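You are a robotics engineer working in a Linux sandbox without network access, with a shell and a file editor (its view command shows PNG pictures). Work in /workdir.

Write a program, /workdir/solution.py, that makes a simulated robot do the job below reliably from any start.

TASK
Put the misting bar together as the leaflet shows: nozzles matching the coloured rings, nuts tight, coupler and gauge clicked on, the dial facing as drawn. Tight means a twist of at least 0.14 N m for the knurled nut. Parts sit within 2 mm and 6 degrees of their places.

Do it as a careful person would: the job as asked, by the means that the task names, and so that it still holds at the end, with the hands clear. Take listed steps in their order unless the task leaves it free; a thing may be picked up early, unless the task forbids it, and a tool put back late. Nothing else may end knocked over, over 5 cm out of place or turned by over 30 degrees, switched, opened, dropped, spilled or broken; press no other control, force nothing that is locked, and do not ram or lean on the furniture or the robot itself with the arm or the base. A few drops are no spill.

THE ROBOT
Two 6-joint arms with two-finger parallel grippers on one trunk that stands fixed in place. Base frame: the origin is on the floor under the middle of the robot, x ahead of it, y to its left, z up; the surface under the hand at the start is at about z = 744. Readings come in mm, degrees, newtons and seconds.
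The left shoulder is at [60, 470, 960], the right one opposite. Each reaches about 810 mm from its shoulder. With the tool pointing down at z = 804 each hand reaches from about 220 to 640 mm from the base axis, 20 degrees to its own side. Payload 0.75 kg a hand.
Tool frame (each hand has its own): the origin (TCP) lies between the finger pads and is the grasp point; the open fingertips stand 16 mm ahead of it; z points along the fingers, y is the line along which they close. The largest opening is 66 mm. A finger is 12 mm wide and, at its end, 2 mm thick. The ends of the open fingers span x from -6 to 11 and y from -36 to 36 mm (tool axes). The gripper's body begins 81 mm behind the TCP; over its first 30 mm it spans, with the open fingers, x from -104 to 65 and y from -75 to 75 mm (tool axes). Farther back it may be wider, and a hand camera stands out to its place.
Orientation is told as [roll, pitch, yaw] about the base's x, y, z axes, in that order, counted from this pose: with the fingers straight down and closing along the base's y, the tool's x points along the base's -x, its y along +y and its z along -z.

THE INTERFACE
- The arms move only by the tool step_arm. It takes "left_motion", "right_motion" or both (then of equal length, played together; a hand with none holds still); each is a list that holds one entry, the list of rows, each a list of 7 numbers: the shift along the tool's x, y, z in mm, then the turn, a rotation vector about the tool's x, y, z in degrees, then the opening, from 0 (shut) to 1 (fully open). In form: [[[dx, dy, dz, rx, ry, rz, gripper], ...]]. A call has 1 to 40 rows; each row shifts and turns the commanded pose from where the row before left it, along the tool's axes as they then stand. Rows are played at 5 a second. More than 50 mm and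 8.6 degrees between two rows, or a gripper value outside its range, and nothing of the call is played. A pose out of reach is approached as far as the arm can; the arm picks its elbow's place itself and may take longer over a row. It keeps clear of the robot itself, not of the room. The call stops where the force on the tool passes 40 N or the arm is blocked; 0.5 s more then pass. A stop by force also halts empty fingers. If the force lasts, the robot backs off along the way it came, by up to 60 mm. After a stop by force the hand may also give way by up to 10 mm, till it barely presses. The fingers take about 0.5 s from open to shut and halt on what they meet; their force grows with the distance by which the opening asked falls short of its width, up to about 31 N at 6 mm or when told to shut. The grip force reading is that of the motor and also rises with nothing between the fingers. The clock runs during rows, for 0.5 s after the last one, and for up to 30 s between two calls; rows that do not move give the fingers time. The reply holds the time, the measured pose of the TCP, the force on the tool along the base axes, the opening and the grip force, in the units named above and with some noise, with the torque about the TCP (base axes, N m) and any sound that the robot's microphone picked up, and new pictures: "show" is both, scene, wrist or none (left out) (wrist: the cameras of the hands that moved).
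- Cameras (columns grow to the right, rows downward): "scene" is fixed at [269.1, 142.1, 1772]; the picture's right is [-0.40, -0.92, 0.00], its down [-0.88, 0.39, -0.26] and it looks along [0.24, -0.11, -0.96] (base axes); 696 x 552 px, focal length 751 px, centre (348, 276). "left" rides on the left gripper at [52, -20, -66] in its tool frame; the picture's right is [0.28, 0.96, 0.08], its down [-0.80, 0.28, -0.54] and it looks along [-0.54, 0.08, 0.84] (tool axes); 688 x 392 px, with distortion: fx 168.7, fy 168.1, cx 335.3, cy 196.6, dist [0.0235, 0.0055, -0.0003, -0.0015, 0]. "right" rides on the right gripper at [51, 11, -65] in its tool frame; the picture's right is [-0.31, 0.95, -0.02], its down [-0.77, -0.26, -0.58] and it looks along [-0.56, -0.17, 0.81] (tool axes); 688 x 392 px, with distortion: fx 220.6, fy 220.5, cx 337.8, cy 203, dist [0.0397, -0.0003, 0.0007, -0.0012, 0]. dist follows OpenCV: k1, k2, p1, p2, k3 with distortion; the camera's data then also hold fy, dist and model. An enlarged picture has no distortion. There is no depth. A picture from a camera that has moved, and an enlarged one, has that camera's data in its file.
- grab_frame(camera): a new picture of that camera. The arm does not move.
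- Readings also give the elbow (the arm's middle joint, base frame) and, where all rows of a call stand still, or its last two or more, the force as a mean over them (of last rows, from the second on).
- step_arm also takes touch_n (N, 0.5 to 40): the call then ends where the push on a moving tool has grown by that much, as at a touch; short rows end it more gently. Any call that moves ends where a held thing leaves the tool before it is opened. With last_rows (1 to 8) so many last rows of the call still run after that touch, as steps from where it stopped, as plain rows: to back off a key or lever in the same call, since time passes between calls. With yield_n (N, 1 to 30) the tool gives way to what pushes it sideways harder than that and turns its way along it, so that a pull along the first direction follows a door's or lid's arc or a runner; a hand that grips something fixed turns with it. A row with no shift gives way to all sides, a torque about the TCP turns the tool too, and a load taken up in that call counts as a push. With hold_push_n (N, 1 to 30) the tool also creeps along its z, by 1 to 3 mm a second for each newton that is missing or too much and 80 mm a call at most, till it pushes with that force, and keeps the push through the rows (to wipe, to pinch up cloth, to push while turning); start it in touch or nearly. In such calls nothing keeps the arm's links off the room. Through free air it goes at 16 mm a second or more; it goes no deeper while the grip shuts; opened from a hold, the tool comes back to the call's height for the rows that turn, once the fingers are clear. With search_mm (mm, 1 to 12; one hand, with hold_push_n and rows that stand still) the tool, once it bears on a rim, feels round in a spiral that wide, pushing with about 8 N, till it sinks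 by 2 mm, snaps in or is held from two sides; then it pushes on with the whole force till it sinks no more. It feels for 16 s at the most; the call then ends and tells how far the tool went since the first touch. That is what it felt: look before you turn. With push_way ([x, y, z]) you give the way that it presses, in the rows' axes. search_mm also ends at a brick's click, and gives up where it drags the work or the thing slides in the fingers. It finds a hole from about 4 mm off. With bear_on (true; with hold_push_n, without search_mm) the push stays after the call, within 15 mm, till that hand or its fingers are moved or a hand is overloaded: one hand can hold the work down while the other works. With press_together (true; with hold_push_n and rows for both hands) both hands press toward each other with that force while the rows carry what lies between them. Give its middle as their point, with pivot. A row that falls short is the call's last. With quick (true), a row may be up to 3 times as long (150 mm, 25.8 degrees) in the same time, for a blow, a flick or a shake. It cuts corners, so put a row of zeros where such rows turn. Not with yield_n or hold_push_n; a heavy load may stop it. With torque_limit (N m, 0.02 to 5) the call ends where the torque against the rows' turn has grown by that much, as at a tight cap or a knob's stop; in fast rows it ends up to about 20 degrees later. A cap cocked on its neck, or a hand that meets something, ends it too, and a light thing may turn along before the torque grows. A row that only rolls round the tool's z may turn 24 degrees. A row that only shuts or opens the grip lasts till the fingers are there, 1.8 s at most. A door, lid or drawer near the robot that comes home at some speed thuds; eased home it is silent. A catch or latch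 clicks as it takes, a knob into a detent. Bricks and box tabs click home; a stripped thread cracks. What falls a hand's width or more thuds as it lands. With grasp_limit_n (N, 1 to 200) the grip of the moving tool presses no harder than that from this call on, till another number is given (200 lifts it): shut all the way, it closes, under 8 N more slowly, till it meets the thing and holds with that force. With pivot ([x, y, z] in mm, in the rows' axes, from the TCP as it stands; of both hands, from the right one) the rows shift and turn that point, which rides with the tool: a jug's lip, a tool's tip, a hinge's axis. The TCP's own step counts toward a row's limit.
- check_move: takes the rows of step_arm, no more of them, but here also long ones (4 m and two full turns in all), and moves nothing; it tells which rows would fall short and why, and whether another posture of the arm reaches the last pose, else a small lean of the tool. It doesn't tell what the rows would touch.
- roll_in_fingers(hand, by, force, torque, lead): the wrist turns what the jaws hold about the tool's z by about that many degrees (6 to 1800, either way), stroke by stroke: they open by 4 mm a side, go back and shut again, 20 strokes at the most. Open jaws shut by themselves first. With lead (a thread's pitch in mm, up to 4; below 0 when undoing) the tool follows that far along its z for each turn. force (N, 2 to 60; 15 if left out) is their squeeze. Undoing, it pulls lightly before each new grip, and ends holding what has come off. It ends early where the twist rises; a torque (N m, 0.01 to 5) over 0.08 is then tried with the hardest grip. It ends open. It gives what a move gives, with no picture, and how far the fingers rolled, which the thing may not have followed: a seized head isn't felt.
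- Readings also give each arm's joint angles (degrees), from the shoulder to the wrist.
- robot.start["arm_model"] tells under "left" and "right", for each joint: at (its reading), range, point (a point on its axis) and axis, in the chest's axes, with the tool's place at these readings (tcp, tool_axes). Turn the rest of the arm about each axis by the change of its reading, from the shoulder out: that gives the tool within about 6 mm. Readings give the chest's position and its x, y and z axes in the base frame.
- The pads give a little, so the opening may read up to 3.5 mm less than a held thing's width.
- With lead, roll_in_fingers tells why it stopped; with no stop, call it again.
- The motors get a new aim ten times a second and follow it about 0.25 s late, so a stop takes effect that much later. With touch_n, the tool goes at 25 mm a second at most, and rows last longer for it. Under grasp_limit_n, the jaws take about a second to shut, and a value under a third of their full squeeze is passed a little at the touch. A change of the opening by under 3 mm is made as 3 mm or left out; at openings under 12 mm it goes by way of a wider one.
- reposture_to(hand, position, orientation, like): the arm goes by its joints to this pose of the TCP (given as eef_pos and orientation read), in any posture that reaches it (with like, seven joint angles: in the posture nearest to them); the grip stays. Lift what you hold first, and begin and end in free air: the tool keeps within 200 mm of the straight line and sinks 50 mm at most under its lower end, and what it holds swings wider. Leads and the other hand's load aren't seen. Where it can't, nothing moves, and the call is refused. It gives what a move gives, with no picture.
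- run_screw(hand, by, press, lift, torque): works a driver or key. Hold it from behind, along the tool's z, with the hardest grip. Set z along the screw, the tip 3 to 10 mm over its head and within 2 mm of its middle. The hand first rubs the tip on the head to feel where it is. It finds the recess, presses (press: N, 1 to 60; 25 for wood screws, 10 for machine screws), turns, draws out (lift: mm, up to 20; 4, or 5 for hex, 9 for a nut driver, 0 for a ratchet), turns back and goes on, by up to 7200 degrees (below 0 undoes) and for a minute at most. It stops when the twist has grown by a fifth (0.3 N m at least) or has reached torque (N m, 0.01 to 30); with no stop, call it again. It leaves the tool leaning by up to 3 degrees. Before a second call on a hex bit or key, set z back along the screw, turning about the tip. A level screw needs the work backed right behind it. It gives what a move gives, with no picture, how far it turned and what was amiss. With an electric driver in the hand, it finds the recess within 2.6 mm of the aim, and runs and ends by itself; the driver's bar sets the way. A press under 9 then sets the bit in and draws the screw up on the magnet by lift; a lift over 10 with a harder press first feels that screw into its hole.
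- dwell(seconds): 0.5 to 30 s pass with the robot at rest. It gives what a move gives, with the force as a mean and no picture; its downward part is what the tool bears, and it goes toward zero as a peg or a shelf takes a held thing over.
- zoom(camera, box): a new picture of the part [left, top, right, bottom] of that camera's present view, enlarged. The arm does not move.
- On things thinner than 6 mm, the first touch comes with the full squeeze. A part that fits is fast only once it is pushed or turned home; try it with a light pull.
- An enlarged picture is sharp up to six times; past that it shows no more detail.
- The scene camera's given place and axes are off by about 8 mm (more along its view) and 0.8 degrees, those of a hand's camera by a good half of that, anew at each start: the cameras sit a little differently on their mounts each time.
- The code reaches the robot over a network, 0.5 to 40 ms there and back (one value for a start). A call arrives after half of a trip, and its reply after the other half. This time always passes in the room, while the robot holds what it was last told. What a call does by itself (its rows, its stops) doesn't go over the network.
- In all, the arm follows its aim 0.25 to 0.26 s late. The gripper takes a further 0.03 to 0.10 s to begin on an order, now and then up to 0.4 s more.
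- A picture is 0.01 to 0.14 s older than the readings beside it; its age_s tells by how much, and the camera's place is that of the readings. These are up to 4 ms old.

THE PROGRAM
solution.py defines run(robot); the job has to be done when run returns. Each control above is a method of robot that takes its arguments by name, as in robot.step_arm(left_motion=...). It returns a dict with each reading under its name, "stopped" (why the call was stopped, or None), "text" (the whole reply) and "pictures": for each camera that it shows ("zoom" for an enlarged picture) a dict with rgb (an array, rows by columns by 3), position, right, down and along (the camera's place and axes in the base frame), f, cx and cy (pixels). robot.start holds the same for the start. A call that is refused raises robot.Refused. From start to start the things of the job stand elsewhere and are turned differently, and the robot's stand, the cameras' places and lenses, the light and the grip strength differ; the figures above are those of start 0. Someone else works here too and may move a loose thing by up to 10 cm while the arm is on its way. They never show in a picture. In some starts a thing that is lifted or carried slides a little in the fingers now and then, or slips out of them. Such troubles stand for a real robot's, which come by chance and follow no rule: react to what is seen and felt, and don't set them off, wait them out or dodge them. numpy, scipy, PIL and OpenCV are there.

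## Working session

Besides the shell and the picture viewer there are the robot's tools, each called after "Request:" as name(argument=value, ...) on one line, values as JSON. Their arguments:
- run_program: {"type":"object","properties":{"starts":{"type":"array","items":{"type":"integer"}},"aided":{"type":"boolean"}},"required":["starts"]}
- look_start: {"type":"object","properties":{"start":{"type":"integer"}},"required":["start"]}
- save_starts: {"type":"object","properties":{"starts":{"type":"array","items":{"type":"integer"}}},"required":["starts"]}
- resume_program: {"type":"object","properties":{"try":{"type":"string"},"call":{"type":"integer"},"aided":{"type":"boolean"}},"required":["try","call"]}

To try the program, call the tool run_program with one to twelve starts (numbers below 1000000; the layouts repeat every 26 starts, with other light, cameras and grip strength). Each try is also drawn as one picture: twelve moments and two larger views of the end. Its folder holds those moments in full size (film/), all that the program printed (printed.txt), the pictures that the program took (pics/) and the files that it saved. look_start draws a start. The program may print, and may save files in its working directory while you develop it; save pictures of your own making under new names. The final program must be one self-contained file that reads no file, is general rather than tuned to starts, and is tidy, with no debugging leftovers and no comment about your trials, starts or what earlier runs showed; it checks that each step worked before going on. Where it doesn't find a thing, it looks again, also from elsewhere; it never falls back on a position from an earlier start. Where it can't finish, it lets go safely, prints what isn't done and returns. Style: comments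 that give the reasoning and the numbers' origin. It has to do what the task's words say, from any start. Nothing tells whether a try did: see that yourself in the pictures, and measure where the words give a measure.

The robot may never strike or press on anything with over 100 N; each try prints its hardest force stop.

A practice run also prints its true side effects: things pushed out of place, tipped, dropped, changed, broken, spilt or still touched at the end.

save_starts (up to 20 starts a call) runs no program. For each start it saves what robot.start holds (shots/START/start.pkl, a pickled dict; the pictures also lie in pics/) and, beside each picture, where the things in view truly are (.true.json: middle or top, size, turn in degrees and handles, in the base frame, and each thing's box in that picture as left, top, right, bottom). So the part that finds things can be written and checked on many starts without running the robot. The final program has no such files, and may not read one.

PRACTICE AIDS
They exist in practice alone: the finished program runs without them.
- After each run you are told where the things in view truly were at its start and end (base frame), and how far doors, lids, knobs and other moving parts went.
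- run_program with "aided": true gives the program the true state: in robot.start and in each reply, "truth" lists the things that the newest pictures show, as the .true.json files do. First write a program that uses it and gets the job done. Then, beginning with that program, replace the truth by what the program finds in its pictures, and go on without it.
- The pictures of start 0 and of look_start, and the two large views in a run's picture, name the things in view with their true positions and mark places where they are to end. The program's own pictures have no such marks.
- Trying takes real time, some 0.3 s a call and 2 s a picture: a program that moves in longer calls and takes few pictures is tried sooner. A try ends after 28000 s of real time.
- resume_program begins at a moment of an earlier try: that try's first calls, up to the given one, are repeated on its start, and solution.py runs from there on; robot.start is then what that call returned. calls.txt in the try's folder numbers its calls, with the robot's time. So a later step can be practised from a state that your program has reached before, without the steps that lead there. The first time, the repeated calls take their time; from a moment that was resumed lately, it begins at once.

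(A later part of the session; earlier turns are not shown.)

```bash
cd /workdir && sed -n 561,1050p solution.py
```

```text
            pixels = outline.pixels + np.tensordot(tries, flow, (1, 1))
            inner, outer = (sample(self.picture.tone, pixels + d * outline.normals) for d in (-gap, gap))
            merit = outline.likeness(inner - outer).mean(1) - 0.003 * ((self.move + tries) ** 2).sum(1)
            best = tries[np.argsort(-merit)[:20]]
            weights = np.exp(-np.arange(20) / 4)
            middle = weights @ best / weights.sum()
            self.move = self.move + middle
            scatter = (best - middle).T * weights @ (best - middle) / weights.sum()
            root = np.linalg.cholesky(scatter + 0.03 * root @ root.T)
        return True

    def refine(self):
        for reach in (1.5, 1.0, 0.6, 0.6):
            outline, flow = self.outline(1.5)
            if outline.count < 8:
                self.support = self.length = 0.0
                return
            scale = self.picture.focal[0] / outline.seen[:, 2]
            offsets, match = outline.edges(reach * max(3.0, np.median(scale)))
            # A seventh unknown takes up the little by which blur makes an outline fatter.
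            noise = np.hypot(0.35, 0.08 * scale)
            slopes = np.c_[(flow * outline.normals[:, None]).sum(-1), 0.5 * noise]
            # Neighbouring points share their errors, so all count as a few independent ones.
            share = min(1.0, (60 if self.thing.kind == "bar" else 25) / outline.count)
            step = np.zeros(7)
            for width in (4, 3, 2, 2):
                misses = (offsets - slopes @ step) / (noise * width * reach / 0.6)
                weights = share * match * (match > 0.2) / (noise * (1 + misses ** 2)) ** 2
                left = np.linalg.inv(np.eye(7) + slopes.T * weights @ slopes)
                step = left @ (slopes.T @ (weights * offsets) - np.r_[self.move, 0])
            self.move, self.left = self.move + step[:6], left[:6, :6]
        found = (np.abs(offsets - slopes @ step) < 3 * noise) & (match > 0.3)
        weights = np.where(outline.vague, 0.2, 1.0)
        self.support = float(weights @ found / weights.sum())
        self.length = float(weights @ np.maximum(self.spacing, 2 / scale))

    def place(self):
        return nudged(self.thing.place, (self.belief.mean + self.gain @ self.move)[self.thing.slot])

    def accept(self):
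        self.belief.mean = self.belief.mean + self.gain @ self.move
        self.belief.cov = self.belief.cov - self.gain @ (np.eye(6) - self.left) @ self.gain.T


# ----------------------------------------------------------------------------------------------
# Arms. Link sizes and joint ranges are those of robot.start["arm_model"]. Joints, from the trunk
# out: waist, shoulder, elbow, forearm roll, wrist, tool roll.
# ----------------------------------------------------------------------------------------------

UPPER_ARM = np.array([59.55, 0, 300])
FOREARM, HAND = 300.0, 199.8
ELBOW_STRAIGHT = np.arctan2(UPPER_ARM[0], UPPER_ARM[2]) / RAD
DOWN = spin("y", 180)  # the tool at orientation [0, 0, 0]
OPEN = 66.0
PAD = np.array([3, 0, 10.7])  # middle of the largest circle in a fingertip's face


def links(joints):
    """Frames of the six joints and of the tool, from the shoulder."""
    q = np.moveaxis(np.asarray(joints, float), -1, 0)
    steps = [spin("z", q[0]), spin("y", q[1]), shift(*UPPER_ARM) @ spin("y", q[2] - 90),
             shift(FOREARM) @ spin("x", q[3]), spin("y", q[4]), spin("x", q[5]),
             shift(HAND) @ spin("y", 90)]
    return list(itertools.accumulate(steps, np.matmul))


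def solve(poses):
    """Joints for tool poses given from the shoulder, with the elbow up and the wrist bent down.
    Beyond reach the arm comes out almost straight."""
    wrist = poses[..., :3, 3] - HAND * poses[..., :3, 2]
    upper = norm(UPPER_ARM)
    span = np.clip(norm(wrist, axis=-1), 50, upper + FOREARM - 3)
    lift = np.arccos(np.clip((upper ** 2 + span ** 2 - FOREARM ** 2) / (2 * upper * span), -1, 1))
    bend = np.arccos(np.clip((span ** 2 - upper ** 2 - FOREARM ** 2) / (2 * upper * FOREARM), -1, 1))
    waist = heading(wrist)
    shoulder = (np.arctan2(norm(wrist[..., :2], axis=-1), wrist[..., 2]) - lift) / RAD - ELBOW_STRAIGHT
    elbow = bend / RAD + ELBOW_STRAIGHT
    rest = spin("y", 90 - shoulder - elbow) @ spin("z", -waist) @ poses @ spin("y", -90)
    return np.stack([waist, shoulder, elbow, np.arctan2(rest[..., 1, 0], -rest[..., 2, 0]) / RAD,
                     np.arccos(np.clip(rest[..., 0, 0], -1, 1)) / RAD,
                     np.arctan2(rest[..., 0, 1], rest[..., 0, 2]) / RAD], -1)


def joint_axes(frames):
    """Direction of each joint's axis, and a point on it."""
    return (np.array([f[:3, k] for f, k in zip(frames, (2, 1, 1, 0, 1, 0))]),
            np.array([f[:3, 3] for f in frames[:6]]))


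def gravity_torques(joints):
    """Rough load on each joint in N m, from guessed link masses; only its trend matters."""
    frames = links(joints)
    axes, points = joint_axes(frames)
    masses = [(1, 0.8, UPPER_ARM / 2), (2, 0.7, (150, 0, 0)), (4, 0.3, (60, 0, 0)), (5, 0.5, (100, 0, 20))]
    torques = np.zeros(6)
    for link, kg, centre in masses:
        levers = apply(frames[link], centre) - points[:link + 1]
        torques[:link + 1] += (np.cross(levers, -9.8e-3 * kg * UP) * axes[:link + 1]).sum(1)
    return torques


class Arm(Node):
    """One arm. As a node it is the tool's true pose; `joints` is what the motors read."""

    # What the joint offsets leave unexplained of the tool's pose; it changes with the posture.
    SLACK = (0.5, 0.5, 0.5, 0.15, 0.15, 0.15)

    def __init__(self, belief, side, start):
        self.side = side
        shoulder = np.add(start["chest position"], start["arm_model"][side]["point"][1])
        self.base = shift(*shoulder.round())
        super().__init__(belief, Node(belief, None, self.base, (4, 4, 4, 0.3, 0.3, 0)), None, self.SLACK)
        self.offsets = belief.add((1.2, 0.9, 0.9, 2.8, 1.8, 3))
        self.sag = belief.add((0, 0.1, 0.15, 1, 1, 0))  # degrees per N m
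        self.fingers = Thing(belief, "fingers", self, (0.2, 0.1, 0.2, 0.1, 0.1, 0.1))
        self.body = Thing(belief, "gripper", self)
        self.joints = None
        self.read(start)
        # The task gives a hand camera's errors as a good half of 8 mm and 0.8 degrees.
        self.camera = Camera(self.belief, side, self, start, self.reading, (4.5, 4.5, 4.5, 0.5, 0.5, 0.5))

    def read(self, reply):
        def value(name):
            return np.array(reply[f"{self.side}_{name}"], float)

        roll, pitch, yaw = value("orientation")
        self.reading = shift(*value("eef_pos")) @ spin("z", yaw) @ spin("y", pitch) @ spin("x", roll) @ DOWN
        before, self.joints = self.joints, solve(inverse(self.base) @ self.reading)
        self.load = gravity_torques(self.joints)
        if before is not None:
            self.belief.fade(self.slot, self.SLACK, np.exp(-norm(self.joints - before) / 60))
        self.angles = value("joint angles")
        self.width, self.force, self.torque = float(value("gripper_width")), value("wrist_force"), value("torque")

    def errors(self, load):
        return self.belief.mean[self.offsets] + self.belief.mean[self.sag] * load

    def local(self):
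        return nudged(links(self.joints + self.errors(self.load))[-1], self.belief.mean[self.slot])

    def jacobian(self):
        rates = super().jacobian()
        axes, points = joint_axes(self.parent.pose() @ links(self.joints + self.errors(self.load)))
        per_joint = np.r_[np.cross(points, axes).T, axes.T] * RAD
        rates[:, self.offsets] += per_joint
        rates[:, self.sag] += per_joint * self.load
        return rates

    def reading_for(self, pose):
        """The reading at which the tool truly has this pose."""
        joints = solve(nudged(inverse(self.parent.pose()) @ pose, -self.belief.mean[self.slot]))
        return self.base @ links(joints - self.errors(gravity_torques(joints - self.belief.mean[self.offsets])))[-1]


class Camera(Node):
    def __init__(self, belief, name, parent, start, carrier, spread):
        data = start["pictures"][name]
        axes = Rotation.from_matrix(np.array([data["right"], data["down"], data["along"]]).T).as_matrix()
        super().__init__(belief, parent, inverse(carrier) @ frame(axes, data["position"]), spread)
        self.name, self.lens = name, data


class Blocked(Exception):
    """A move that should have been free was stopped."""


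def eased(count):
    """Shares of a way, row by row, that start and end slowly."""
    return (1 - np.cos(np.linspace(0, np.pi, int(count) + 2)[1:])) / 2


def line(start, by, pace=12):
    """Poses along a straight nudge, about `pace` mm apart."""
    by = np.pad(np.asarray(by, float), (0, 6 - len(by)))
    return [nudged(start, by * share) for share in eased(max(norm(by[:3]) / pace, norm(by[3:]) / 4))]


def path(*corners):
    """Poses along brisk straight lines from corner to corner."""
    return [pose for start, end in zip(corners, corners[1:]) for pose in line(start, difference(end, start), 20)]


class Hand(Arm):
    """An arm that can be moved. The robot never tells the pose it is commanded to, and rows count
    from that pose, so `aim` keeps track of it."""

    RANGE = np.array([(-174, -103, 3, -174, 3, -174), (174, 69.8, 177, 174, 125, 174)])

    def __init__(self, rig, side):
        super().__init__(rig.belief, side, rig.robot.start)
        self.rig = rig
        self.aim = self.reading.copy()
        self.opening = OPEN
        self.failures = []  # true poses at which something went wrong; plans try others first

    def joints_at(self, aims):
        return solve(inverse(self.base) @ aims)

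    def swing(self, start, end, pace=1.0):
        """Aims that lead from one to another with all joints turning evenly."""
        start, end = self.joints_at(start), self.joints_at(end)
        poses = links(np.linspace(start, end, 21))[-1]
        steps = np.array([difference(b, a) for a, b in zip(poses, poses[1:])])
        rows = 20 * max(norm(steps[:, :3], axis=1).max() / 30, norm(steps[:, 3:], axis=1).max() / 5.2)
        return list(self.base @ links(start + np.outer(eased(rows / pace + 1), end - start))[-1])

    def row_to(self, pose):
        # The robot rounds rows to 0.1 mm and 0.01 degrees.
        step = inverse(self.aim) @ pose
        move, twist = step[:3, 3].round(1), turn_vector(step[:3, :3]).round(2)
        self.aim = self.aim @ frame(turn(twist), move)
        return [*move.tolist(), *twist.tolist(), min(float(self.opening) / OPEN, 1.0)]

    def play(self, aims, **options):
        """Go through the aims, a row each, kept within the joints' ranges and a row's limits."""
        rows = []
        for aim in self.base @ links(self.joints_at(np.array(aims)).clip(*self.RANGE))[-1]:
            start, by = self.aim, difference(aim, self.aim)
            count = int(max(norm(by[:3]) / 49, norm(by[3:]) / 8.4)) + 1
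            rows += [self.row_to(nudged(start, by * (k + 1) / count)) for k in range(count)]
        for first in range(0, len(rows), 40):
            reply = self.rig.call("step_arm", **{self.side + "_motion": [rows[first:first + 40]]}, **options)
            if reply["stopped"] or "out of reach" in reply["text"]:
                self.aim = self.reading.copy()
                raise Blocked(reply["stopped"] or "a pose was out of reach")
        return reply

    def nudge(self, by, pace=12):
        return self.play(line(self.aim, by, pace))

    def grip(self, opening, **options):
        """Open or shut the fingers. A stop halts them too, so they are then told once more."""
        self.opening = opening
        for _ in range(2):
            with contextlib.suppress(Blocked):
                return self.play([self.aim] * 2, **options)

    def grasp(self):
        """Shut gently, then firmly. At full speed a fingertip may jam on a part's edge with a jolt."""
        for squeeze in (5, 200):
            self.grip(0, grasp_limit_n=squeeze)

    def settle(self):
        """Make the aim known after the robot has shifted it by itself: a move by the joints, even
        to where the hand already is, sets the aim outright."""
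        self.aim = self.reading.copy()
        orientation = Rotation.from_matrix((self.aim @ DOWN)[:3, :3]).as_euler("xyz", degrees=True)
        with contextlib.suppress(Blocked):
            self.rig.call("reposture_to", hand=self.side, position=self.aim[:3, 3].tolist(),
                          orientation=orientation.tolist(), like=self.angles.tolist())

    def press(self, aims, push, **options):
        """Go through the aims while bearing straight down with `push` newtons."""
        self.play(aims, hold_push_n=push, push_way=(-self.pose()[2, :3]).tolist(), **options)

    def turned(self, angle):
        """The aim, turned about the upright through the fingertips."""
        pivot = shift(*apply(self.pose(), PAD))
        return pivot @ spin("z", angle) @ inverse(pivot) @ self.aim

    def backlash(self, pose):
        """So far the aim has to come down before a hand that has risen to this pose follows it."""
        return 8 + 3.4 * RAD * norm(pose[:2, 3] - self.base[:2, 3])

    def above(self, aim, height):
        """Where to come down to an aim from, so that the shoulder turns through its 3 degrees of
        backlash. Far out the way has to slant, or the elbow would make the whole descent."""
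        joints = self.joints_at(aim)
        starts = shift(*np.outer(spin("z", joints[0])[:2, 0], -np.arange(20)), height) @ aim
        return starts[np.minimum(joints[1] - self.joints_at(starts)[:, 1], 3).argmax()]

    def correction(self, goal, turn=False):
        """The nudge that should bring the tool down to a true pose, given the joints' friction."""
        by = difference(goal, self.pose()) * np.repeat([1, turn], 3)
        lead = self.aim[:3, 3] - self.reading[:3, 3]
        out, across = spin("z", self.joints[0])[:3, :2].T
        # The waist only starts once its aim leads by about 0.12 degrees.
        side = np.sign(by[:3] @ across) * across
        if by[:3] @ side > 0.4:
            by[:3] += side * max(0, 0.12 * RAD * norm(self.reading[:2, 3] - self.base[:2, 3]) - lead @ side)
        # Going in or out, shoulder and elbow work against each other. The one that has to reverse
        # sticks, and the tool drops; so no more of that is asked than the descent makes up for.
        outward, downward = self.joints_at(shift(*np.c_[out, -UP]) @ self.reading)[:, 1] - self.joints[1]
        limit = max(-by[2], 1) * max(downward / max(outward, 1e-3), 0.6 * (self.joints[2] > 70))
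        by[:3] += out * (np.clip(by[:3] @ out, -limit, limit) - by[:3] @ out)
        return by

    def land(self, goal):
        """Come down on a true pose in shrinking steps; that is good to about a millimetre. Always
        sinking keeps the friction on one side. Only the first step turns, as turns shake the wrist.
        Gives how far aside the tool has ended, or infinity if something was in the way."""
        for attempt in range(3):
            if attempt or norm(difference(goal, self.pose())[3:]) > 3:
                start = shift(z=28) @ self.reading_for(goal)
                top = self.above(start, self.backlash(goal))
                self.play(path(self.aim, shift(z=top[2, 3] - self.aim[2, 3]) @ self.aim, top, start))
            for step, share in enumerate((0.35, 0.35, 0, 0)):
                error = difference(goal, self.pose())
                if error[2] < -4 and self.force[2] > 12:  # friction alone reads less on the way down
                    return np.inf
                if error[2] < -1.5:
                    self.nudge(self.correction(shift(z=-error[2] * share) @ goal, turn=step == 0), 6)
            error = difference(goal, self.pose())
            if norm(error[:2]) < 2.8 and error[2] < 4:
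                break
        else:
            self.failures.append(goal)
        return norm(error[:2])

    def sink(self, goal, aside=(0, 0)):
        """Go down to a true pose until something bears the hand with 5 N; all but the last 9 mm of
        the way lie `aside`. Gives the height that is left."""
        free = np.clip(self.force[2], 1.5, 3)
        for _ in range(20):
            height = self.pose()[2, 3] - goal[2, 3]
            if height < 0.6 or self.force[2] > free + 5:
                break
            height = max(height - 4.5, -1)
            by = self.correction(shift(*np.multiply(aside, height > 9), height) @ goal)
            self.nudge(by[:3] * (0.7, 0.7, 1), 0.7)
        return self.pose()[2, 3] - goal[2, 3]

    def draw_out(self, goal):
        """Rise straight up, and once off what bore the hand, toward a true pose. In a plain lift the
        wrist starts long before the shoulder and swings the tool several millimetres aside. Here the
        aim of each joint gains only what that joint still lacks."""
        start, end = self.reading.copy(), self.reading_for(goal)
        for _ in range(40):
            if self.reading[2, 3] > end[2, 3]:
                break
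            ahead = (end if self.reading[2, 3] > start[2, 3] + 2.5 else start).copy()
            ahead[2, 3] = self.reading[2, 3] + 4
            self.play([self.base @ links(self.joints_at(self.aim) + 0.8 * (self.joints_at(ahead) - self.joints))[-1]])


class Rig:
    def __init__(self, robot):
        self.robot, self.belief = robot, Belief()
        self.hands = [Hand(self, side) for side in ("left", "right")]
        self.scene = Camera(self.belief, "scene", None, robot.start, np.eye(4), (8, 8, 10, 0.7, 0.7, 0.7))

    def call(self, control, **arguments):
        try:
            reply = getattr(self.robot, control)(**arguments)
        except self.robot.Refused as refusal:
            raise Blocked(refusal) from refusal
        if "left_eef_pos" in reply:
            for hand in self.hands:
                hand.read(reply)
        return reply

    def picture(self, camera, points=None):
        """The camera's whole view, or as much of it as shows the points, enlarged."""
        if camera.parent:
            camera.parent.blur((0.15, 0.15, 0.15, 0.05, 0.05, 0.05))  # a soft arm is never quite still
        if points is None:
            return Picture(self.call("grab_frame", camera=camera.name)["pictures"][camera.name], camera)
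        lens = camera.lens
        size = np.array(lens["rgb"].shape[1::-1])
        seen = apply(inverse(camera.pose()), points)
        pixels = seen[:, :2] / np.maximum(seen[:, 2:], 1) * lens["f"] + (lens["cx"], lens["cy"])
        low, high = pixels.min(0).clip(0, size), pixels.max(0).clip(0, size)
        half = size / 2 * np.clip(((high - low + 16) / size).max(), 1 / 6, 1)  # sharp up to six times
        middle = ((low + high) / 2).clip(half, size - half)
        box = np.r_[middle - half, middle + half].round().tolist()
        return Picture(self.call("zoom", camera=camera.name, box=box)["pictures"]["zoom"], camera)


# ----------------------------------------------------------------------------------------------
# Finding things. Cheap tests suggest where a missing thing may be, and a fit decides.
# ----------------------------------------------------------------------------------------------

NOZZLES = [colour + " nozzle" for colour in RING_COLOURS]
PARTS = ["gauge", "coupler"] + NOZZLES + ["strainer"] * 5 + ["nut"] * 5
WORK_AREA = ((190, 880), (-850, 850))  # from the robot's base plate out to the arms' reach

# The ways in which a part can rest, as turns about its x. Those with a thin end lie a little tipped.
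RESTS = {"gauge": (95, 0, -95), "coupler": (90, 0), "strainer": (0, 80), "nut": (0, 90),
         **dict.fromkeys(NOZZLES, (0, 99.5, 180))}
ON_RIM = (82, -82)  # a dropped gauge may also stay on the rim of its head, like a wheel
BAR_SLIDE = (8, 8, 0, 0, 0, 4)  # the bar stands loose, and may shift so much between two looks
LEDGES = {"black": 8, "grey": 18}  # a dropped part may come to rest on a foot of the bar or on the rack

# The pale rectangle by which a big thing is spotted: place on it, half sizes, headings to try.
PLATES = {"bar": (shift(z=TUBE_HEIGHT), 212, 14, np.arange(0, 180, 3)),
          "leaflet": (LEAFLET_LEAN @ shift(z=150) @ spin("y", -90) @ spin("z", -90), 208, 150,
                      np.arange(-60, 61, 3)),
          "rack": (shift(z=15), 100, 24, np.arange(0, 180, 6))}


def colour_of(kind):
    return SHAPES[kind][0].colour


def telling_length(thing):
    """So much outline has to be in view to say whether a thing is there."""
    return 300 if thing.kind in PLATES else 35


@functools.cache
def coloured_points(kind):
    return surface([piece for piece in SHAPES[kind] if piece.colour == colour_of(kind)], 3)


def blob_centre(kind):
    heights = coloured_points(kind)[:, 2]
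    return np.array([0, 0, (heights.min() + heights.max()) / 2])


def resting(kind, tip):
    """Pose of a part that rests on the table with its coloured body over the origin."""
    pose = spin("x", tip) @ spin("z", 90 * (tip in ON_RIM)) @ shift(*-blob_centre(kind))
    return shift(z=-min(apply(pose, piece.corners)[:, 2].min() for piece in SHAPES[kind])) @ pose


def plate_guesses(picture, kind, level):
    """The few places at which a big thing's rectangle is paler inside than outside all round."""
    place, long, wide, headings = PLATES[kind]
    xs, ys, turns = (grid.ravel() for grid in np.meshgrid(*(np.arange(*r, 12) for r in WORK_AREA), headings))
    guesses = np.c_[xs, ys, turns, 0.0 * xs]
    if kind == "leaflet":
        rim = [((x * long, -wide), (0, -1)) for x in (0, -0.9, 0.9, -0.5, 0.5)]
        rim += [((side * long, y * wide), (side, 0)) for y in (-0.8, -0.4) for side in (-1, 1)]
    else:
        between_ports = (0.15, -0.42, 0.42, -0.15, -0.96, 0.96)
        rim = [((x * long, side * wide), (0, side)) for x in between_ports for side in (-1, 1)]
        rim += [((side * long, 0), (side, 0)) for side in (-1, 1)]

    def tones(point):
        x, y, z = apply(place, np.r_[point, 0])
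        spots = guesses[:, 0] + 1j * guesses[:, 1] + (x + 1j * y) * np.exp(1j * RAD * guesses[:, 2])
        return picture.tones_at(np.c_[spots.real, spots.imag, np.full(len(spots), level + z)])

    # Each point of the rim adds to a guess's score; to save time only the best third go on to the next.
    contrast = TONES[colour_of(kind)] - TONES["table"]
    for count, (point, outward) in enumerate(np.array(rim)):
        guesses[:, 3] += likeness(tones(point - 12 * outward) - tones(point + 16 * outward), contrast)
        if count >= 2:
            guesses = guesses[np.argsort(-guesses[:, 3])[:max(500, len(guesses) // 3)]]
    for _ in range(5):
        if len(guesses):
            x, y, angle, _ = guesses[0]
            yield from shift(x, y) @ spin("z", [angle, angle + 180] if kind == "bar" else [angle])
            guesses = guesses[norm(guesses[:, :2] - (x, y), axis=1) > 20]


def blobs(picture, colours, level):
    """Pixels at which a part-sized patch stands out from its surroundings in one of the colours."""
    xs, ys = np.meshgrid(*(np.arange(*r, 2.0) for r in WORK_AREA))
    pixels = picture.project(np.stack([xs, ys, 0 * xs + level + 15], -1))
    above, shown = sample(picture.tone, pixels), sample(picture.valid, pixels) > 0.99
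    step = cv2.GaussianBlur(above, (0, 0), 2.2) - cv2.GaussianBlur(above, (0, 0), 9)
    hues = {colour: (TONES[colour] - TONES["table"])[1:] for colour in RING_COLOURS}
    shares = {colour: step[..., 1:] @ hue / norm(hue) for colour, hue in hues.items()}
    for colour in colours:
        match = likeness(step, 4 * (TONES[colour] - TONES["table"])).astype(np.float32)
        match = cv2.GaussianBlur(match, (0, 0), 3 if colour == "black" else 1.5)
        peaks = (match == cv2.dilate(match, np.ones((13, 13)))) & (match > 0.12) & shown
        if colour in shares:  # against the blue table, red and yellow have much the same edges
            peaks &= shares[colour] == np.max(list(shares.values()), 0)
        for pixel in pixels[peaks][np.argsort(-match[peaks])][:20]:
            yield colour, pixel


class Bench(Rig):
    """The rig with what it knows of the table and the things on it."""

    def __init__(self, robot):
        super().__init__(robot)
        self.table = Node(self.belief, None, shift(z=744), (0, 0, 8, 0, 0, 0))  # as the task gives it
        self.bar, self.leaflet, self.rack = (Thing(self.belief, kind) for kind in PLATES)
        self.parts = [Thing(self.belief, kind) for kind in PARTS]
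        self.things = [self.bar, self.leaflet, self.rack] + self.parts
        self.refuted = []  # spots at which a thing turned out not to be
        self.bar_lead = 0  # mm of outline by which the bar's present way beats the next best

    def level(self):
        return self.table.pose()[2, 3]

    def known(self):
        return [thing for thing in self.things if thing.known]

    def missing(self):
        return [thing for thing in self.things if not thing.parent]

    def in_sight(self):
        return self.known() + [thing for hand in self.hands for thing in (hand.fingers, hand.body)]

    def measure(self, picture, thing, support=0.55, length=20, slide=None):
        """Refine a thing's place. Gives whether it is there, or None if the picture doesn't tell.
```

```bash
cd /workdir && sed -n 1051,1450p solution.py
```

```text
        The thing is taken to have moved by about `slide` if that fits clearly better."""
        fit = Fit(picture, thing, self.in_sight())
        if slide and fit.support < 0.88:
            unblurred = self.belief.cov.copy()
            thing.blur(slide, PAD if thing.parent in self.hands else None)
            moved = Fit(picture, thing, self.in_sight())
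            needed = max(fit.support + 0.12, 0.85 if thing is self.bar else 0.7)  # a tube fits anywhere along itself
            if moved.support > needed and moved.length > telling_length(thing) / 2:
                fit = moved
            else:
                self.belief.cov = unblurred
        if fit.length > length and fit.support > support:
            if thing not in (self.leaflet, self.rack):  # these are drawn too roughly to learn from
                fit.accept()
            return True
        return False if fit.length > telling_length(thing) and fit.support < support - 0.15 else None

    def vanished(self, picture, part):
        """Whether a part's colour is lacking where it should show. For one that stands among others
        right in front of the camera, this tells more surely than its outline."""
        own = colour_of(part.kind)
        pixels = picture.project(apply(part.pose(), coloured_points(part.kind)))
        without = View(picture, [thing for thing in self.in_sight() if thing is not part])
        behind, front = (view.colours(view.first_hits(pixels)) for view in (without, View(picture, [part], without)))
        telling = picture.shows(pixels) & (front == own) & (behind != own)
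        if telling.mean() < 0.3 or np.ptp(pixels, axis=0).min() < 12:
            return False
        tones = sample(picture.tone, pixels[None, telling])[0]
        there = norm(tones - TONES[own], axis=1) < norm(tones - [TONES[c] for c in behind[telling]], axis=1)
        return there.mean() < 0.17

    def upside_down(self, picture, nut):
        """Whether a nut's top shows the rim of its wide bore rather than that of the nozzle's hole."""
        if angle_between(apply(inverse(nut.pose()), picture.camera.pose()[:3, 3]) - NUT_HEIGHT * UP, UP) > 60:
            return False
        circles = [np.insert(ring(0, radius + side, 24), 2, NUT_HEIGHT, axis=1)
                   for radius in NUT_RIMS for side in (-1.5, 1.5)]
        shades = sample(picture.tone, picture.project(apply(nut.pose(), circles)))[..., 0]
        hole, bore = np.median(np.abs(shades[::2] - shades[1::2]), axis=1)
        return bore > 1.5 * hole + 0.02

    def suppose(self, thing, place, spread, camera):
        """Put a thing where a camera seems to show it. Gives the rates at which its x and y then
        share that camera's errors."""
        thing.attach(self.table, place, spread)
        point, rates = thing.pose()[:3, 3], camera.jacobian() - self.table.jacobian()
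        speeds, ray = rates[:3] + np.cross(rates[3:].T, point).T, point - camera.pose()[:3, 3]
        shared = speeds[:2] - np.outer(ray[:2] / ray[2], speeds[2])
        self.belief.tie(thing.slot[:2], shared)
        return shared

    def buried(self, part):
        """Whether a part would reach deep into another thing. A gauge's head and the shadow under the
        bar both look much like a nut, whose middle is 10 mm from its outside."""
        middle, clear = apply(part.pose(), blob_centre(part.kind)), 7 if part.kind == "nut" else 2
        return any((piece.planes @ inverse(other.pose()) @ np.r_[middle, 1]).max() < clear
                   for other in self.known() if other is not part for piece in other.pieces)

    def choose(self, picture, guesses, support):
        """Of guesses (thing, place, spread), likeliest first, keep the one that fits best, if any."""
        best = 0, None, None
        for thing, place, spread in guesses:
            shared = self.suppose(thing, place, spread, picture.camera)
            fit = Fit(picture, thing, self.in_sight())
            merit = fit.length * (fit.support - 0.5) ** 2
            if fit.support > support and fit.length > telling_length(thing) and merit > best[0]:
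                # The fit's correction of the camera isn't kept, so neither is the place's share in it.
                best = merit, thing, (shift(*-shared @ fit.gain @ fit.move) @ fit.place(), spread)
            thing.parent = None
            if merit == best[0] and fit.support > 0.93:
                break
        if best[1]:
            self.suppose(best[1], *best[2], picture.camera)
            if not self.measure(picture, best[1]):
                best[1].parent = None
            for part in self.parts:
                if part.parent is self.table and self.buried(part):
                    part.parent = None

    def bare(self, picture, spots):
        """Whether the table's own colour shows at these spots (x, y). That colour is taken from
        round the things that are known, since every camera has its own cast."""
        def on_table(places):
            return np.insert(places, 2, self.level(), axis=-1)

        known = on_table(np.concatenate([ring(t.pose()[:2, 3], r) for t in self.known() for r in (45, 90)]))
        pixels = picture.project(known)
        shown = picture.shows(pixels) & (View(picture, self.in_sight()).first_hits(pixels) < 0)
        if not shown.any():
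            return np.zeros(spots.shape[:-1], bool)
        step = picture.tones_at(on_table(spots)) - np.median(picture.tones_at(known[shown]), 0)
        return norm(step / (0.3, 0.1, 0.13), axis=-1) < 1

    def align_bar(self, picture):
        """The bar's outline also fits fairly the wrong way round, or some ports farther along. Keep
        the way that has explained the most outline so far."""
        places = [self.bar.place @ shift(x) @ spin("z", angle) for x in sorted(PORT_X, key=abs) for angle in (0, 180)]
        merits = [self.bar_lead] + [0] * (len(places) - 1)
        for number, place in enumerate(places):
            self.bar.place = place
            fit = Fit(picture, self.bar, self.in_sight())
            merits[number] += fit.length * max(fit.support - 0.6, 0)
        self.bar.place, self.bar_lead = places[np.argmax(merits)], max(merits) - sorted(merits)[-2]

    def spot_big_things(self, picture):
        if not self.bar.known:
            self.bar_lead = 0
        for thing in self.missing():
            if thing.kind in PLATES:
                places = plate_guesses(picture, thing.kind, self.level())
                self.choose(picture, [(thing, place, (9, 9, 0, 0, 0, 3)) for place in places], 0.65)
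        if self.bar.known and self.bar_lead < 400:  # a full view adds about 170
            self.align_bar(picture)

    def discover(self, picture, fallen=True):
        """Look for all missing things in a picture; with `fallen`, also in their rarer rests."""
        self.spot_big_things(picture)
        colours = dict.fromkeys(colour_of(part.kind) for part in self.parts if not part.parent)
        for colour, pixel in blobs(picture, colours, self.level()) if colours and self.known() else ():
            view = View(picture, self.in_sight())
            hits = view.first_hits(ring(pixel, 2))
            behind = view.colours(hits)
            taken = colour in behind or any(view.items[hit][0] not in (self.bar, self.rack) for hit in hits[hits >= 0])
            spot = picture.on_level(pixel, self.level() + 10)[:2]
            if not taken and (fallen or hits.max() < 0) and self.bare(picture, ring(spot, 35)).mean() > 0.3:
                parts = {part.kind: part for part in self.missing() if colour_of(part.kind) == colour}
                usual = [(part, RESTS[kind][0]) for kind, part in parts.items()]
                rare = [(part, tip) for kind, part in parts.items() if fallen
                        for tip in RESTS[kind][1:] + ON_RIM * (kind == "gauge")]
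                floors = [0] + [height for ledge, height in LEDGES.items() if ledge in behind]
                guesses = [guess for floor in floors for part, tip in usual + rare
                           for guess in self.guesses(picture, pixel, part, tip, floor)]
                doubts = sum(norm(spot - other) < 30 for other in self.refuted)  # don't be fooled twice
                self.choose(picture, guesses, min(0.7 + 0.1 * (doubts + (hits.max() >= 0)), 0.88))

    def guesses(self, picture, pixel, part, tip, floor):
        rest, lies = shift(z=floor) @ resting(part.kind, tip), tip % 180 != 0
        x, y, _ = picture.on_level(pixel, self.level() + apply(rest, blob_centre(part.kind))[2])
        headings = np.arange(0, 360, 45) if lies or part.kind == "gauge" else [0]
        wobble = (2, 8, 8) if floor else (0.3, 2, 2) if lies else (0, 0, 0)
        spread = (3, 3, *wobble, 15 * (len(headings) > 1))
        return [(part, place, spread) for place in shift(x, y) @ spin("z", headings) @ rest]

    def overlooks(self, picture):
        """Whether a picture is taken from high enough to show big things against the table, not the room."""
        return picture.camera.pose()[2, 3] > self.level() + 100

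    def review(self, picture, fallen=True):
        """Check all that a picture shows against what is known: refine, give up as gone, or find."""
        for thing in self.things if self.overlooks(picture) else self.parts:
            slide = BAR_SLIDE if thing is self.bar else None
            if thing.parent is self.table and self.measure(picture, thing, slide=slide) is False:
                self.refute(thing)
        self.discover(picture, fallen)

    def refute(self, thing):
        self.refuted.append(thing.pose()[:2, 3])
        thing.parent = None

    def reconsider(self, picture, part):
        """A part that fits poorly from near by may have been mistaken from afar. If nothing else fits
        there either, it is only its shadow or its background that spoils the outline."""
        fit, count = Fit(picture, part, self.in_sight()), len(self.known())
        if fit.support < 0.75:
            place, part.parent = fit.place(), None
            self.discover(picture)
            if len(self.known()) < count and fit.support > 0.45:
                self.suppose(part, place, (1, 1, 0, 0, 0, 1), picture.camera)


# ----------------------------------------------------------------------------------------------
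# Planning. Pointing straight down, a hand reaches only 600 mm from its shoulder; much of the work
# lies farther out and needs a leaning tool. Every tool pose gets a cost for its lean, for joints
# near their limits and for closeness to other things; the cost is infinite where it won't do.
# ----------------------------------------------------------------------------------------------

MOST_LEAN = 58  # beyond this the hand's camera hangs lower than the fingertips
RELAY_COST = 5  # of setting a part down on the way and taking it anew

# The joints' ranges, less room for corrections. Elbow and wrist are kept from going straight: with the
# elbow bent by under 40 degrees, a hand comes down several millimetres off its mark.
JOINT_LOW, JOINT_HIGH = np.array([(-110, -90, 28, -150, 12, -169), (110, 69, 160, 150, 120, 169)])
JOINT_COMFORT, JOINT_COST = (20, 6, 32, 50, 12, 30), (1, 1, 7, 1, 1, 1)

# For round parts: the height on the part down to which the fingertips go, and its width there.
HOLDS = {"strainer": (22.7, 17.8), "nut": (2.5, 31.6), "coupler": (6, 25.6), **dict.fromkeys(NOZZLES, (6.8, 13.5))}
PLAY = 14  # by so much the fingers open wider than a part


@functools.cache
def grasps(kind):
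    """Tool poses in the thing's frame, and the thing's width between the fingers for each."""
    def family(width, places, turns, leans, short=0):
        return [(place @ about_z @ about_y @ shift(z=short), width) for place, about_z, about_y
                in itertools.product(places.reshape(-1, 4, 4), spin("z", turns), spin("y", leans))]

    if kind == "gauge":
        # Across the head's rim (away from the stem), across its faces, or across the socket.
        holds = (family(38.8, GAUGE_HEAD, np.r_[50:131:20, -130:-49:20], np.r_[0:360:10])
                 + family(18, shift(*GAUGE_HEAD[:3, 3]), (0, 180), np.r_[-50:51:10])
                 + family(25.6, shift(z=11), np.r_[0:360:10], np.r_[75:151:15, -150:-74:15], short=3))
    elif kind == "bar":
        # Across the tube beside the middle port; held farther out, the bar would slew when it's slid.
        places = shift([-30, 30], 0, TUBE_HEIGHT)[:, None] @ spin("x", np.r_[-30:31:10])
        holds = family(27, places, (0, 180), np.r_[-40:41:10])
    else:
        leans = np.arange(-180, 180, 5)
        floor, width = HOLDS[kind]
        tip = np.interp(np.abs(leans), (0, 25, 60, 90), (5.5, 7.6, 7.6, 5))  # lowest corner, from PAD
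        by_flange = (np.abs(leans) > 100) & (kind in NOZZLES)
        holds = list(zip(shift(z=np.where(by_flange, 3, floor + tip)) @ spin("y", leans),
                         np.where(by_flange, 17.9, width)))
        # One that lies crosswise far out can only be had end to end.
        length = max(piece.corners[:, 2].max() for piece in SHAPES[kind])
        holds += family(length, shift(z=length / 2) @ spin("x", 90), (0, 180), [0])
    poses, widths = map(np.array, zip(*holds))
    return poses @ DOWN @ shift(*-PAD), widths


def alike(kind):
    """The turns that leave a part looking the same."""
    return spin("z", np.arange(0, 360, 10) if kind in HOLDS else [0])


def off_table(poses, width, level):
    """The tool poses, raised by up to 3 mm where the fingertips would touch the table."""
    tips = np.array([(x, side * (width / 2 + 1.6), 16.2, 1) for x in (-1.7, 8.3) for side in (-1, 1)])
    return shift(z=np.clip(level + 1.2 - (poses[..., 2, :] @ tips.T).min(-1), 0, 3)) @ poses


@functools.cache
def hand_points(hand, width):
    """The outside of a hand: fingers, camera, rail, motor housing and wrist."""
    fingers = fingers_shape(width)
    camera = block("black", (-12, 15), (-16, 16), (-28, 0), shift(*hand.camera.place[:3, 3]))
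    return np.r_[surface(fingers[:2], 7), surface(fingers[2:] + [camera], 13), surface(SHAPES["gripper"], 22)]


class Terrain:
    """Height map of all that a hand has to keep clear of, grown by a few margins."""

    CELL, CORNER, SIZE = 1.5, np.array([50, -1000]), (700, 1340)
    MARGINS = {1.5: np.inf, 3: 3, 6: 1, 10.5: 0.4}  # cost of coming nearer than so many mm

    def __init__(self, level, things):
        self.level = level
        self.heights = np.full(self.SIZE, level, np.float32)
        self.heights[:self.cells((180, 0))[0]] = 835  # the plate that carries the arms
        solids = [apply(thing.pose(), piece.corners) for thing in things for piece in thing.pieces]
        for corners in sorted(solids, key=lambda solid: solid[:, 2].max()):
            plan = cv2.convexHull(self.cells(corners)[:, ::-1].copy())
            cv2.fillConvexPoly(self.heights, plan, float(corners[:, 2].max()))
        self.grown = []
        for margin in self.MARGINS:
            disc = cv2.getStructuringElement(cv2.MORPH_ELLIPSE, (2 * round(margin / self.CELL) + 1,) * 2)
            grown = cv2.dilate(self.heights, disc)
            self.grown.append((grown + margin * (grown > level + 1)).ravel())

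    def cells(self, points):
        cells = (np.asarray(points)[..., :2] - self.CORNER) / self.CELL + 0.5
        return cells.clip(0, np.subtract(self.SIZE, 1)).astype(np.int32)

    def crowding(self, poses, points):
        """For each pose, the cost of how near the points that ride on it come to anything."""
        world = points @ poses[:, :3, :3].swapaxes(1, 2) + poses[:, None, :3, 3]
        cells = self.cells(world)
        cells = cells[..., 0] * self.SIZE[1] + cells[..., 1]
        touches = [(world[..., 2] < grown[cells]).any(1) for grown in self.grown]
        return np.select(touches, list(self.MARGINS.values()))

    def room(self, points):
        """Distance from each point on the table to the nearest thing."""
        room = cv2.distanceTransform((self.heights < self.level + 1).astype(np.uint8), cv2.DIST_L2, 5)
        return room[tuple(self.cells(points).T)] * self.CELL


def joints_for(hand, poses):
    """About what the motors read at these true poses, taking the sag of a stretched arm."""
    return solve(inverse(hand.parent.pose()) @ poses) - hand.errors(gravity_torques((0, 50, 60, 0, 45, 0)))


def strain(hand, poses):
    joints = joints_for(hand, poses)
    margins = np.minimum(joints - JOINT_LOW, JOINT_HIGH - joints) / JOINT_COMFORT
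    return np.where(margins < 0, np.inf, np.maximum(1 - margins, 0) ** 2) @ JOINT_COST


def apart(poses, pose):
    """How much poses differ: 1 stands for 100 mm or about 40 degrees."""
    return norm((poses - pose) * (1, 1, 1, 0.01), axis=(-2, -1))


def pose_costs(hand, poses, width, terrain):
    """Cost of each of a stack of tool poses, with the fingers open this wide."""
    lean = np.arccos(np.clip(-poses[..., 2, 2], -1, 1)) / RAD
    skew = np.arcsin(np.clip(poses[..., 2, 1], -1, 1)) / RAD  # one finger lower than the other
    costs = np.where((lean < MOST_LEAN) & (np.abs(skew) < 42), (lean / 45) ** 2 + (skew / 25) ** 2, np.inf)
    for failure in hand.failures:
        costs += 1.5 * (apart(poses, failure) < 0.45)
    good = np.isfinite(costs)
    costs[good] += strain(hand, poses[good])
    good = np.isfinite(costs)
    costs[good] += terrain.crowding(poses[good], hand_points(hand, width))
    return costs


class Reach:
    """For a part at one place: the cheapest tool pose for each hand and grasp, and its cost."""

    def __init__(self, hands, kind, place, terrain):
        holds, widths = grasps(kind)
        self.hands, self.place, self.widths = hands, place, widths
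        poses = place @ alike(kind)[:, None] @ holds
        costs = np.zeros((len(hands),) + poses.shape[:2])
        for width in set(widths):
            same = widths == width
            poses[:, same] = off_table(poses[:, same], width + PLAY, terrain.level)
            for number, hand in enumerate(hands):
                costs[number][:, same] = pose_costs(hand, poses[:, same], width + PLAY, terrain)
        for number, hand in enumerate(hands):
            # A camera that looks along the part's axis can't see whether the part has tipped.
            sight = (holds @ hand.camera.place)[:, :3, 3] - blob_centre(kind)
            costs[number] += 2 * (np.abs(sight[:, 2]) > np.cos(24 * RAD) * norm(sight, axis=1))
        self.costs, self.poses = costs.min(1), poses[costs.argmin(1), np.arange(len(holds))]

    def best(self, extra=0):
        """The hand, tool pose and width that cost least, with some extra costs added."""
        number, grasp = np.unravel_index((self.costs + extra).argmin(), self.costs.shape)
        return self.hands[number], self.poses[number, grasp], self.widths[grasp]


def holding_costs(hands, part):
    """A Reach's costs for a held part: only the hand and the grasp that it is in are to be had."""
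    holds, widths = grasps(part.kind)
    hold = inverse(part.local())
    rows = slice(0 if part.kind == "gauge" else 2, 3)
    misfit = apart(holds[:, rows], hold[rows]) + np.abs(widths - part.parent.width)
    costs = np.full((len(hands), len(holds)), np.inf)
    costs[hands.index(part.parent), misfit.argmin()] = 0
    return costs


def first_leg(taking, goal, relays):
    """Cheapest way for a part, given the costs of taking it, by up to three relays to the goal. Gives
    the whole cost, and for its first leg the numbers of the hand and the grasp and where it ends."""
    stops = [goal] + relays
    costs = np.array([stop.costs for stop in stops])
    onward = np.r_[0, np.full(len(relays), np.inf)][:, None, None]
    for _ in range(3):
        onward[1:] = RELAY_COST + (costs[1:] + (costs + onward).min(0)).min((1, 2), keepdims=True)
    total = taking + costs + onward
    stop, hand, grasp = np.unravel_index(total.argmin(), total.shape)
    return total.min(), hand, grasp, stops[stop]


def best_stroke(hands, place, terrain):
    """The hand, and its poses in a nut's frame, for a long clockwise turn of the nut. A leaning tool
    has to swing round the nut, which its reach allows for about a third of a turn."""
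    holds, widths = grasps("nut")
    strokes = spin("z", np.arange(720, 0, -5))[:, None] @ holds
    best = 0, None, []
    for hand in hands:
        possible = np.isfinite(pose_costs(hand, place @ strokes, widths[0] + PLAY, terrain))
        elbows = joints_for(hand, place @ strokes)[..., 2]
        lengths = np.zeros(len(holds), int)
        for last in range(len(strokes)):
            # Where a stroke begins the hand has to land, which goes badly with a straight elbow.
            lengths = (lengths + 1) * (possible[last] & (elbows[last] > np.where(lengths, 38, 50)))
            merits = lengths * -holds[:, 2, 2] ** 3 * (lengths > 3)
            grasp = merits.argmax()
            if merits[grasp] > best[0]:
                best = merits[grasp], hand, strokes[last + 1 - lengths[grasp]:last + 1, grasp]
    return best[1:]


# ----------------------------------------------------------------------------------------------
# Handling: going somewhere, looking round, taking a part and putting it down.
# ----------------------------------------------------------------------------------------------

HOVER = 40  # height from which a hand looks before it goes down
REST = 2  # still rows after a move: a picture is up to 0.14 s older than the readings
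JOSTLE = np.array([1.5, 1.5, 0, 0, 0, 0.5])  # the loose bar moves about this much when it is worked on
# How a part can shift in the fingers, in the tool's axes: mostly along the flat pads, but it may roll too.
SLIDES = (2, 0.2, 2, 1, 8, 1), (4, 1, 4, 12, 20, 12)


def round_about(point, radius):
    return point + radius * np.r_[np.eye(3), -np.eye(3)]


class Handler(Bench):
    def held_by(self, hand):
        return [part for part in self.parts if part.parent is hand]

    def terrain(self, *without):
        """The obstacles, leaving out the given things and whatever a hand holds."""
        return Terrain(self.level(), [t for t in self.known() if t not in without and t.parent not in self.hands])

    def reach(self, part):
        return Reach(self.hands, part.kind, part.pose(), self.terrain(part))
```

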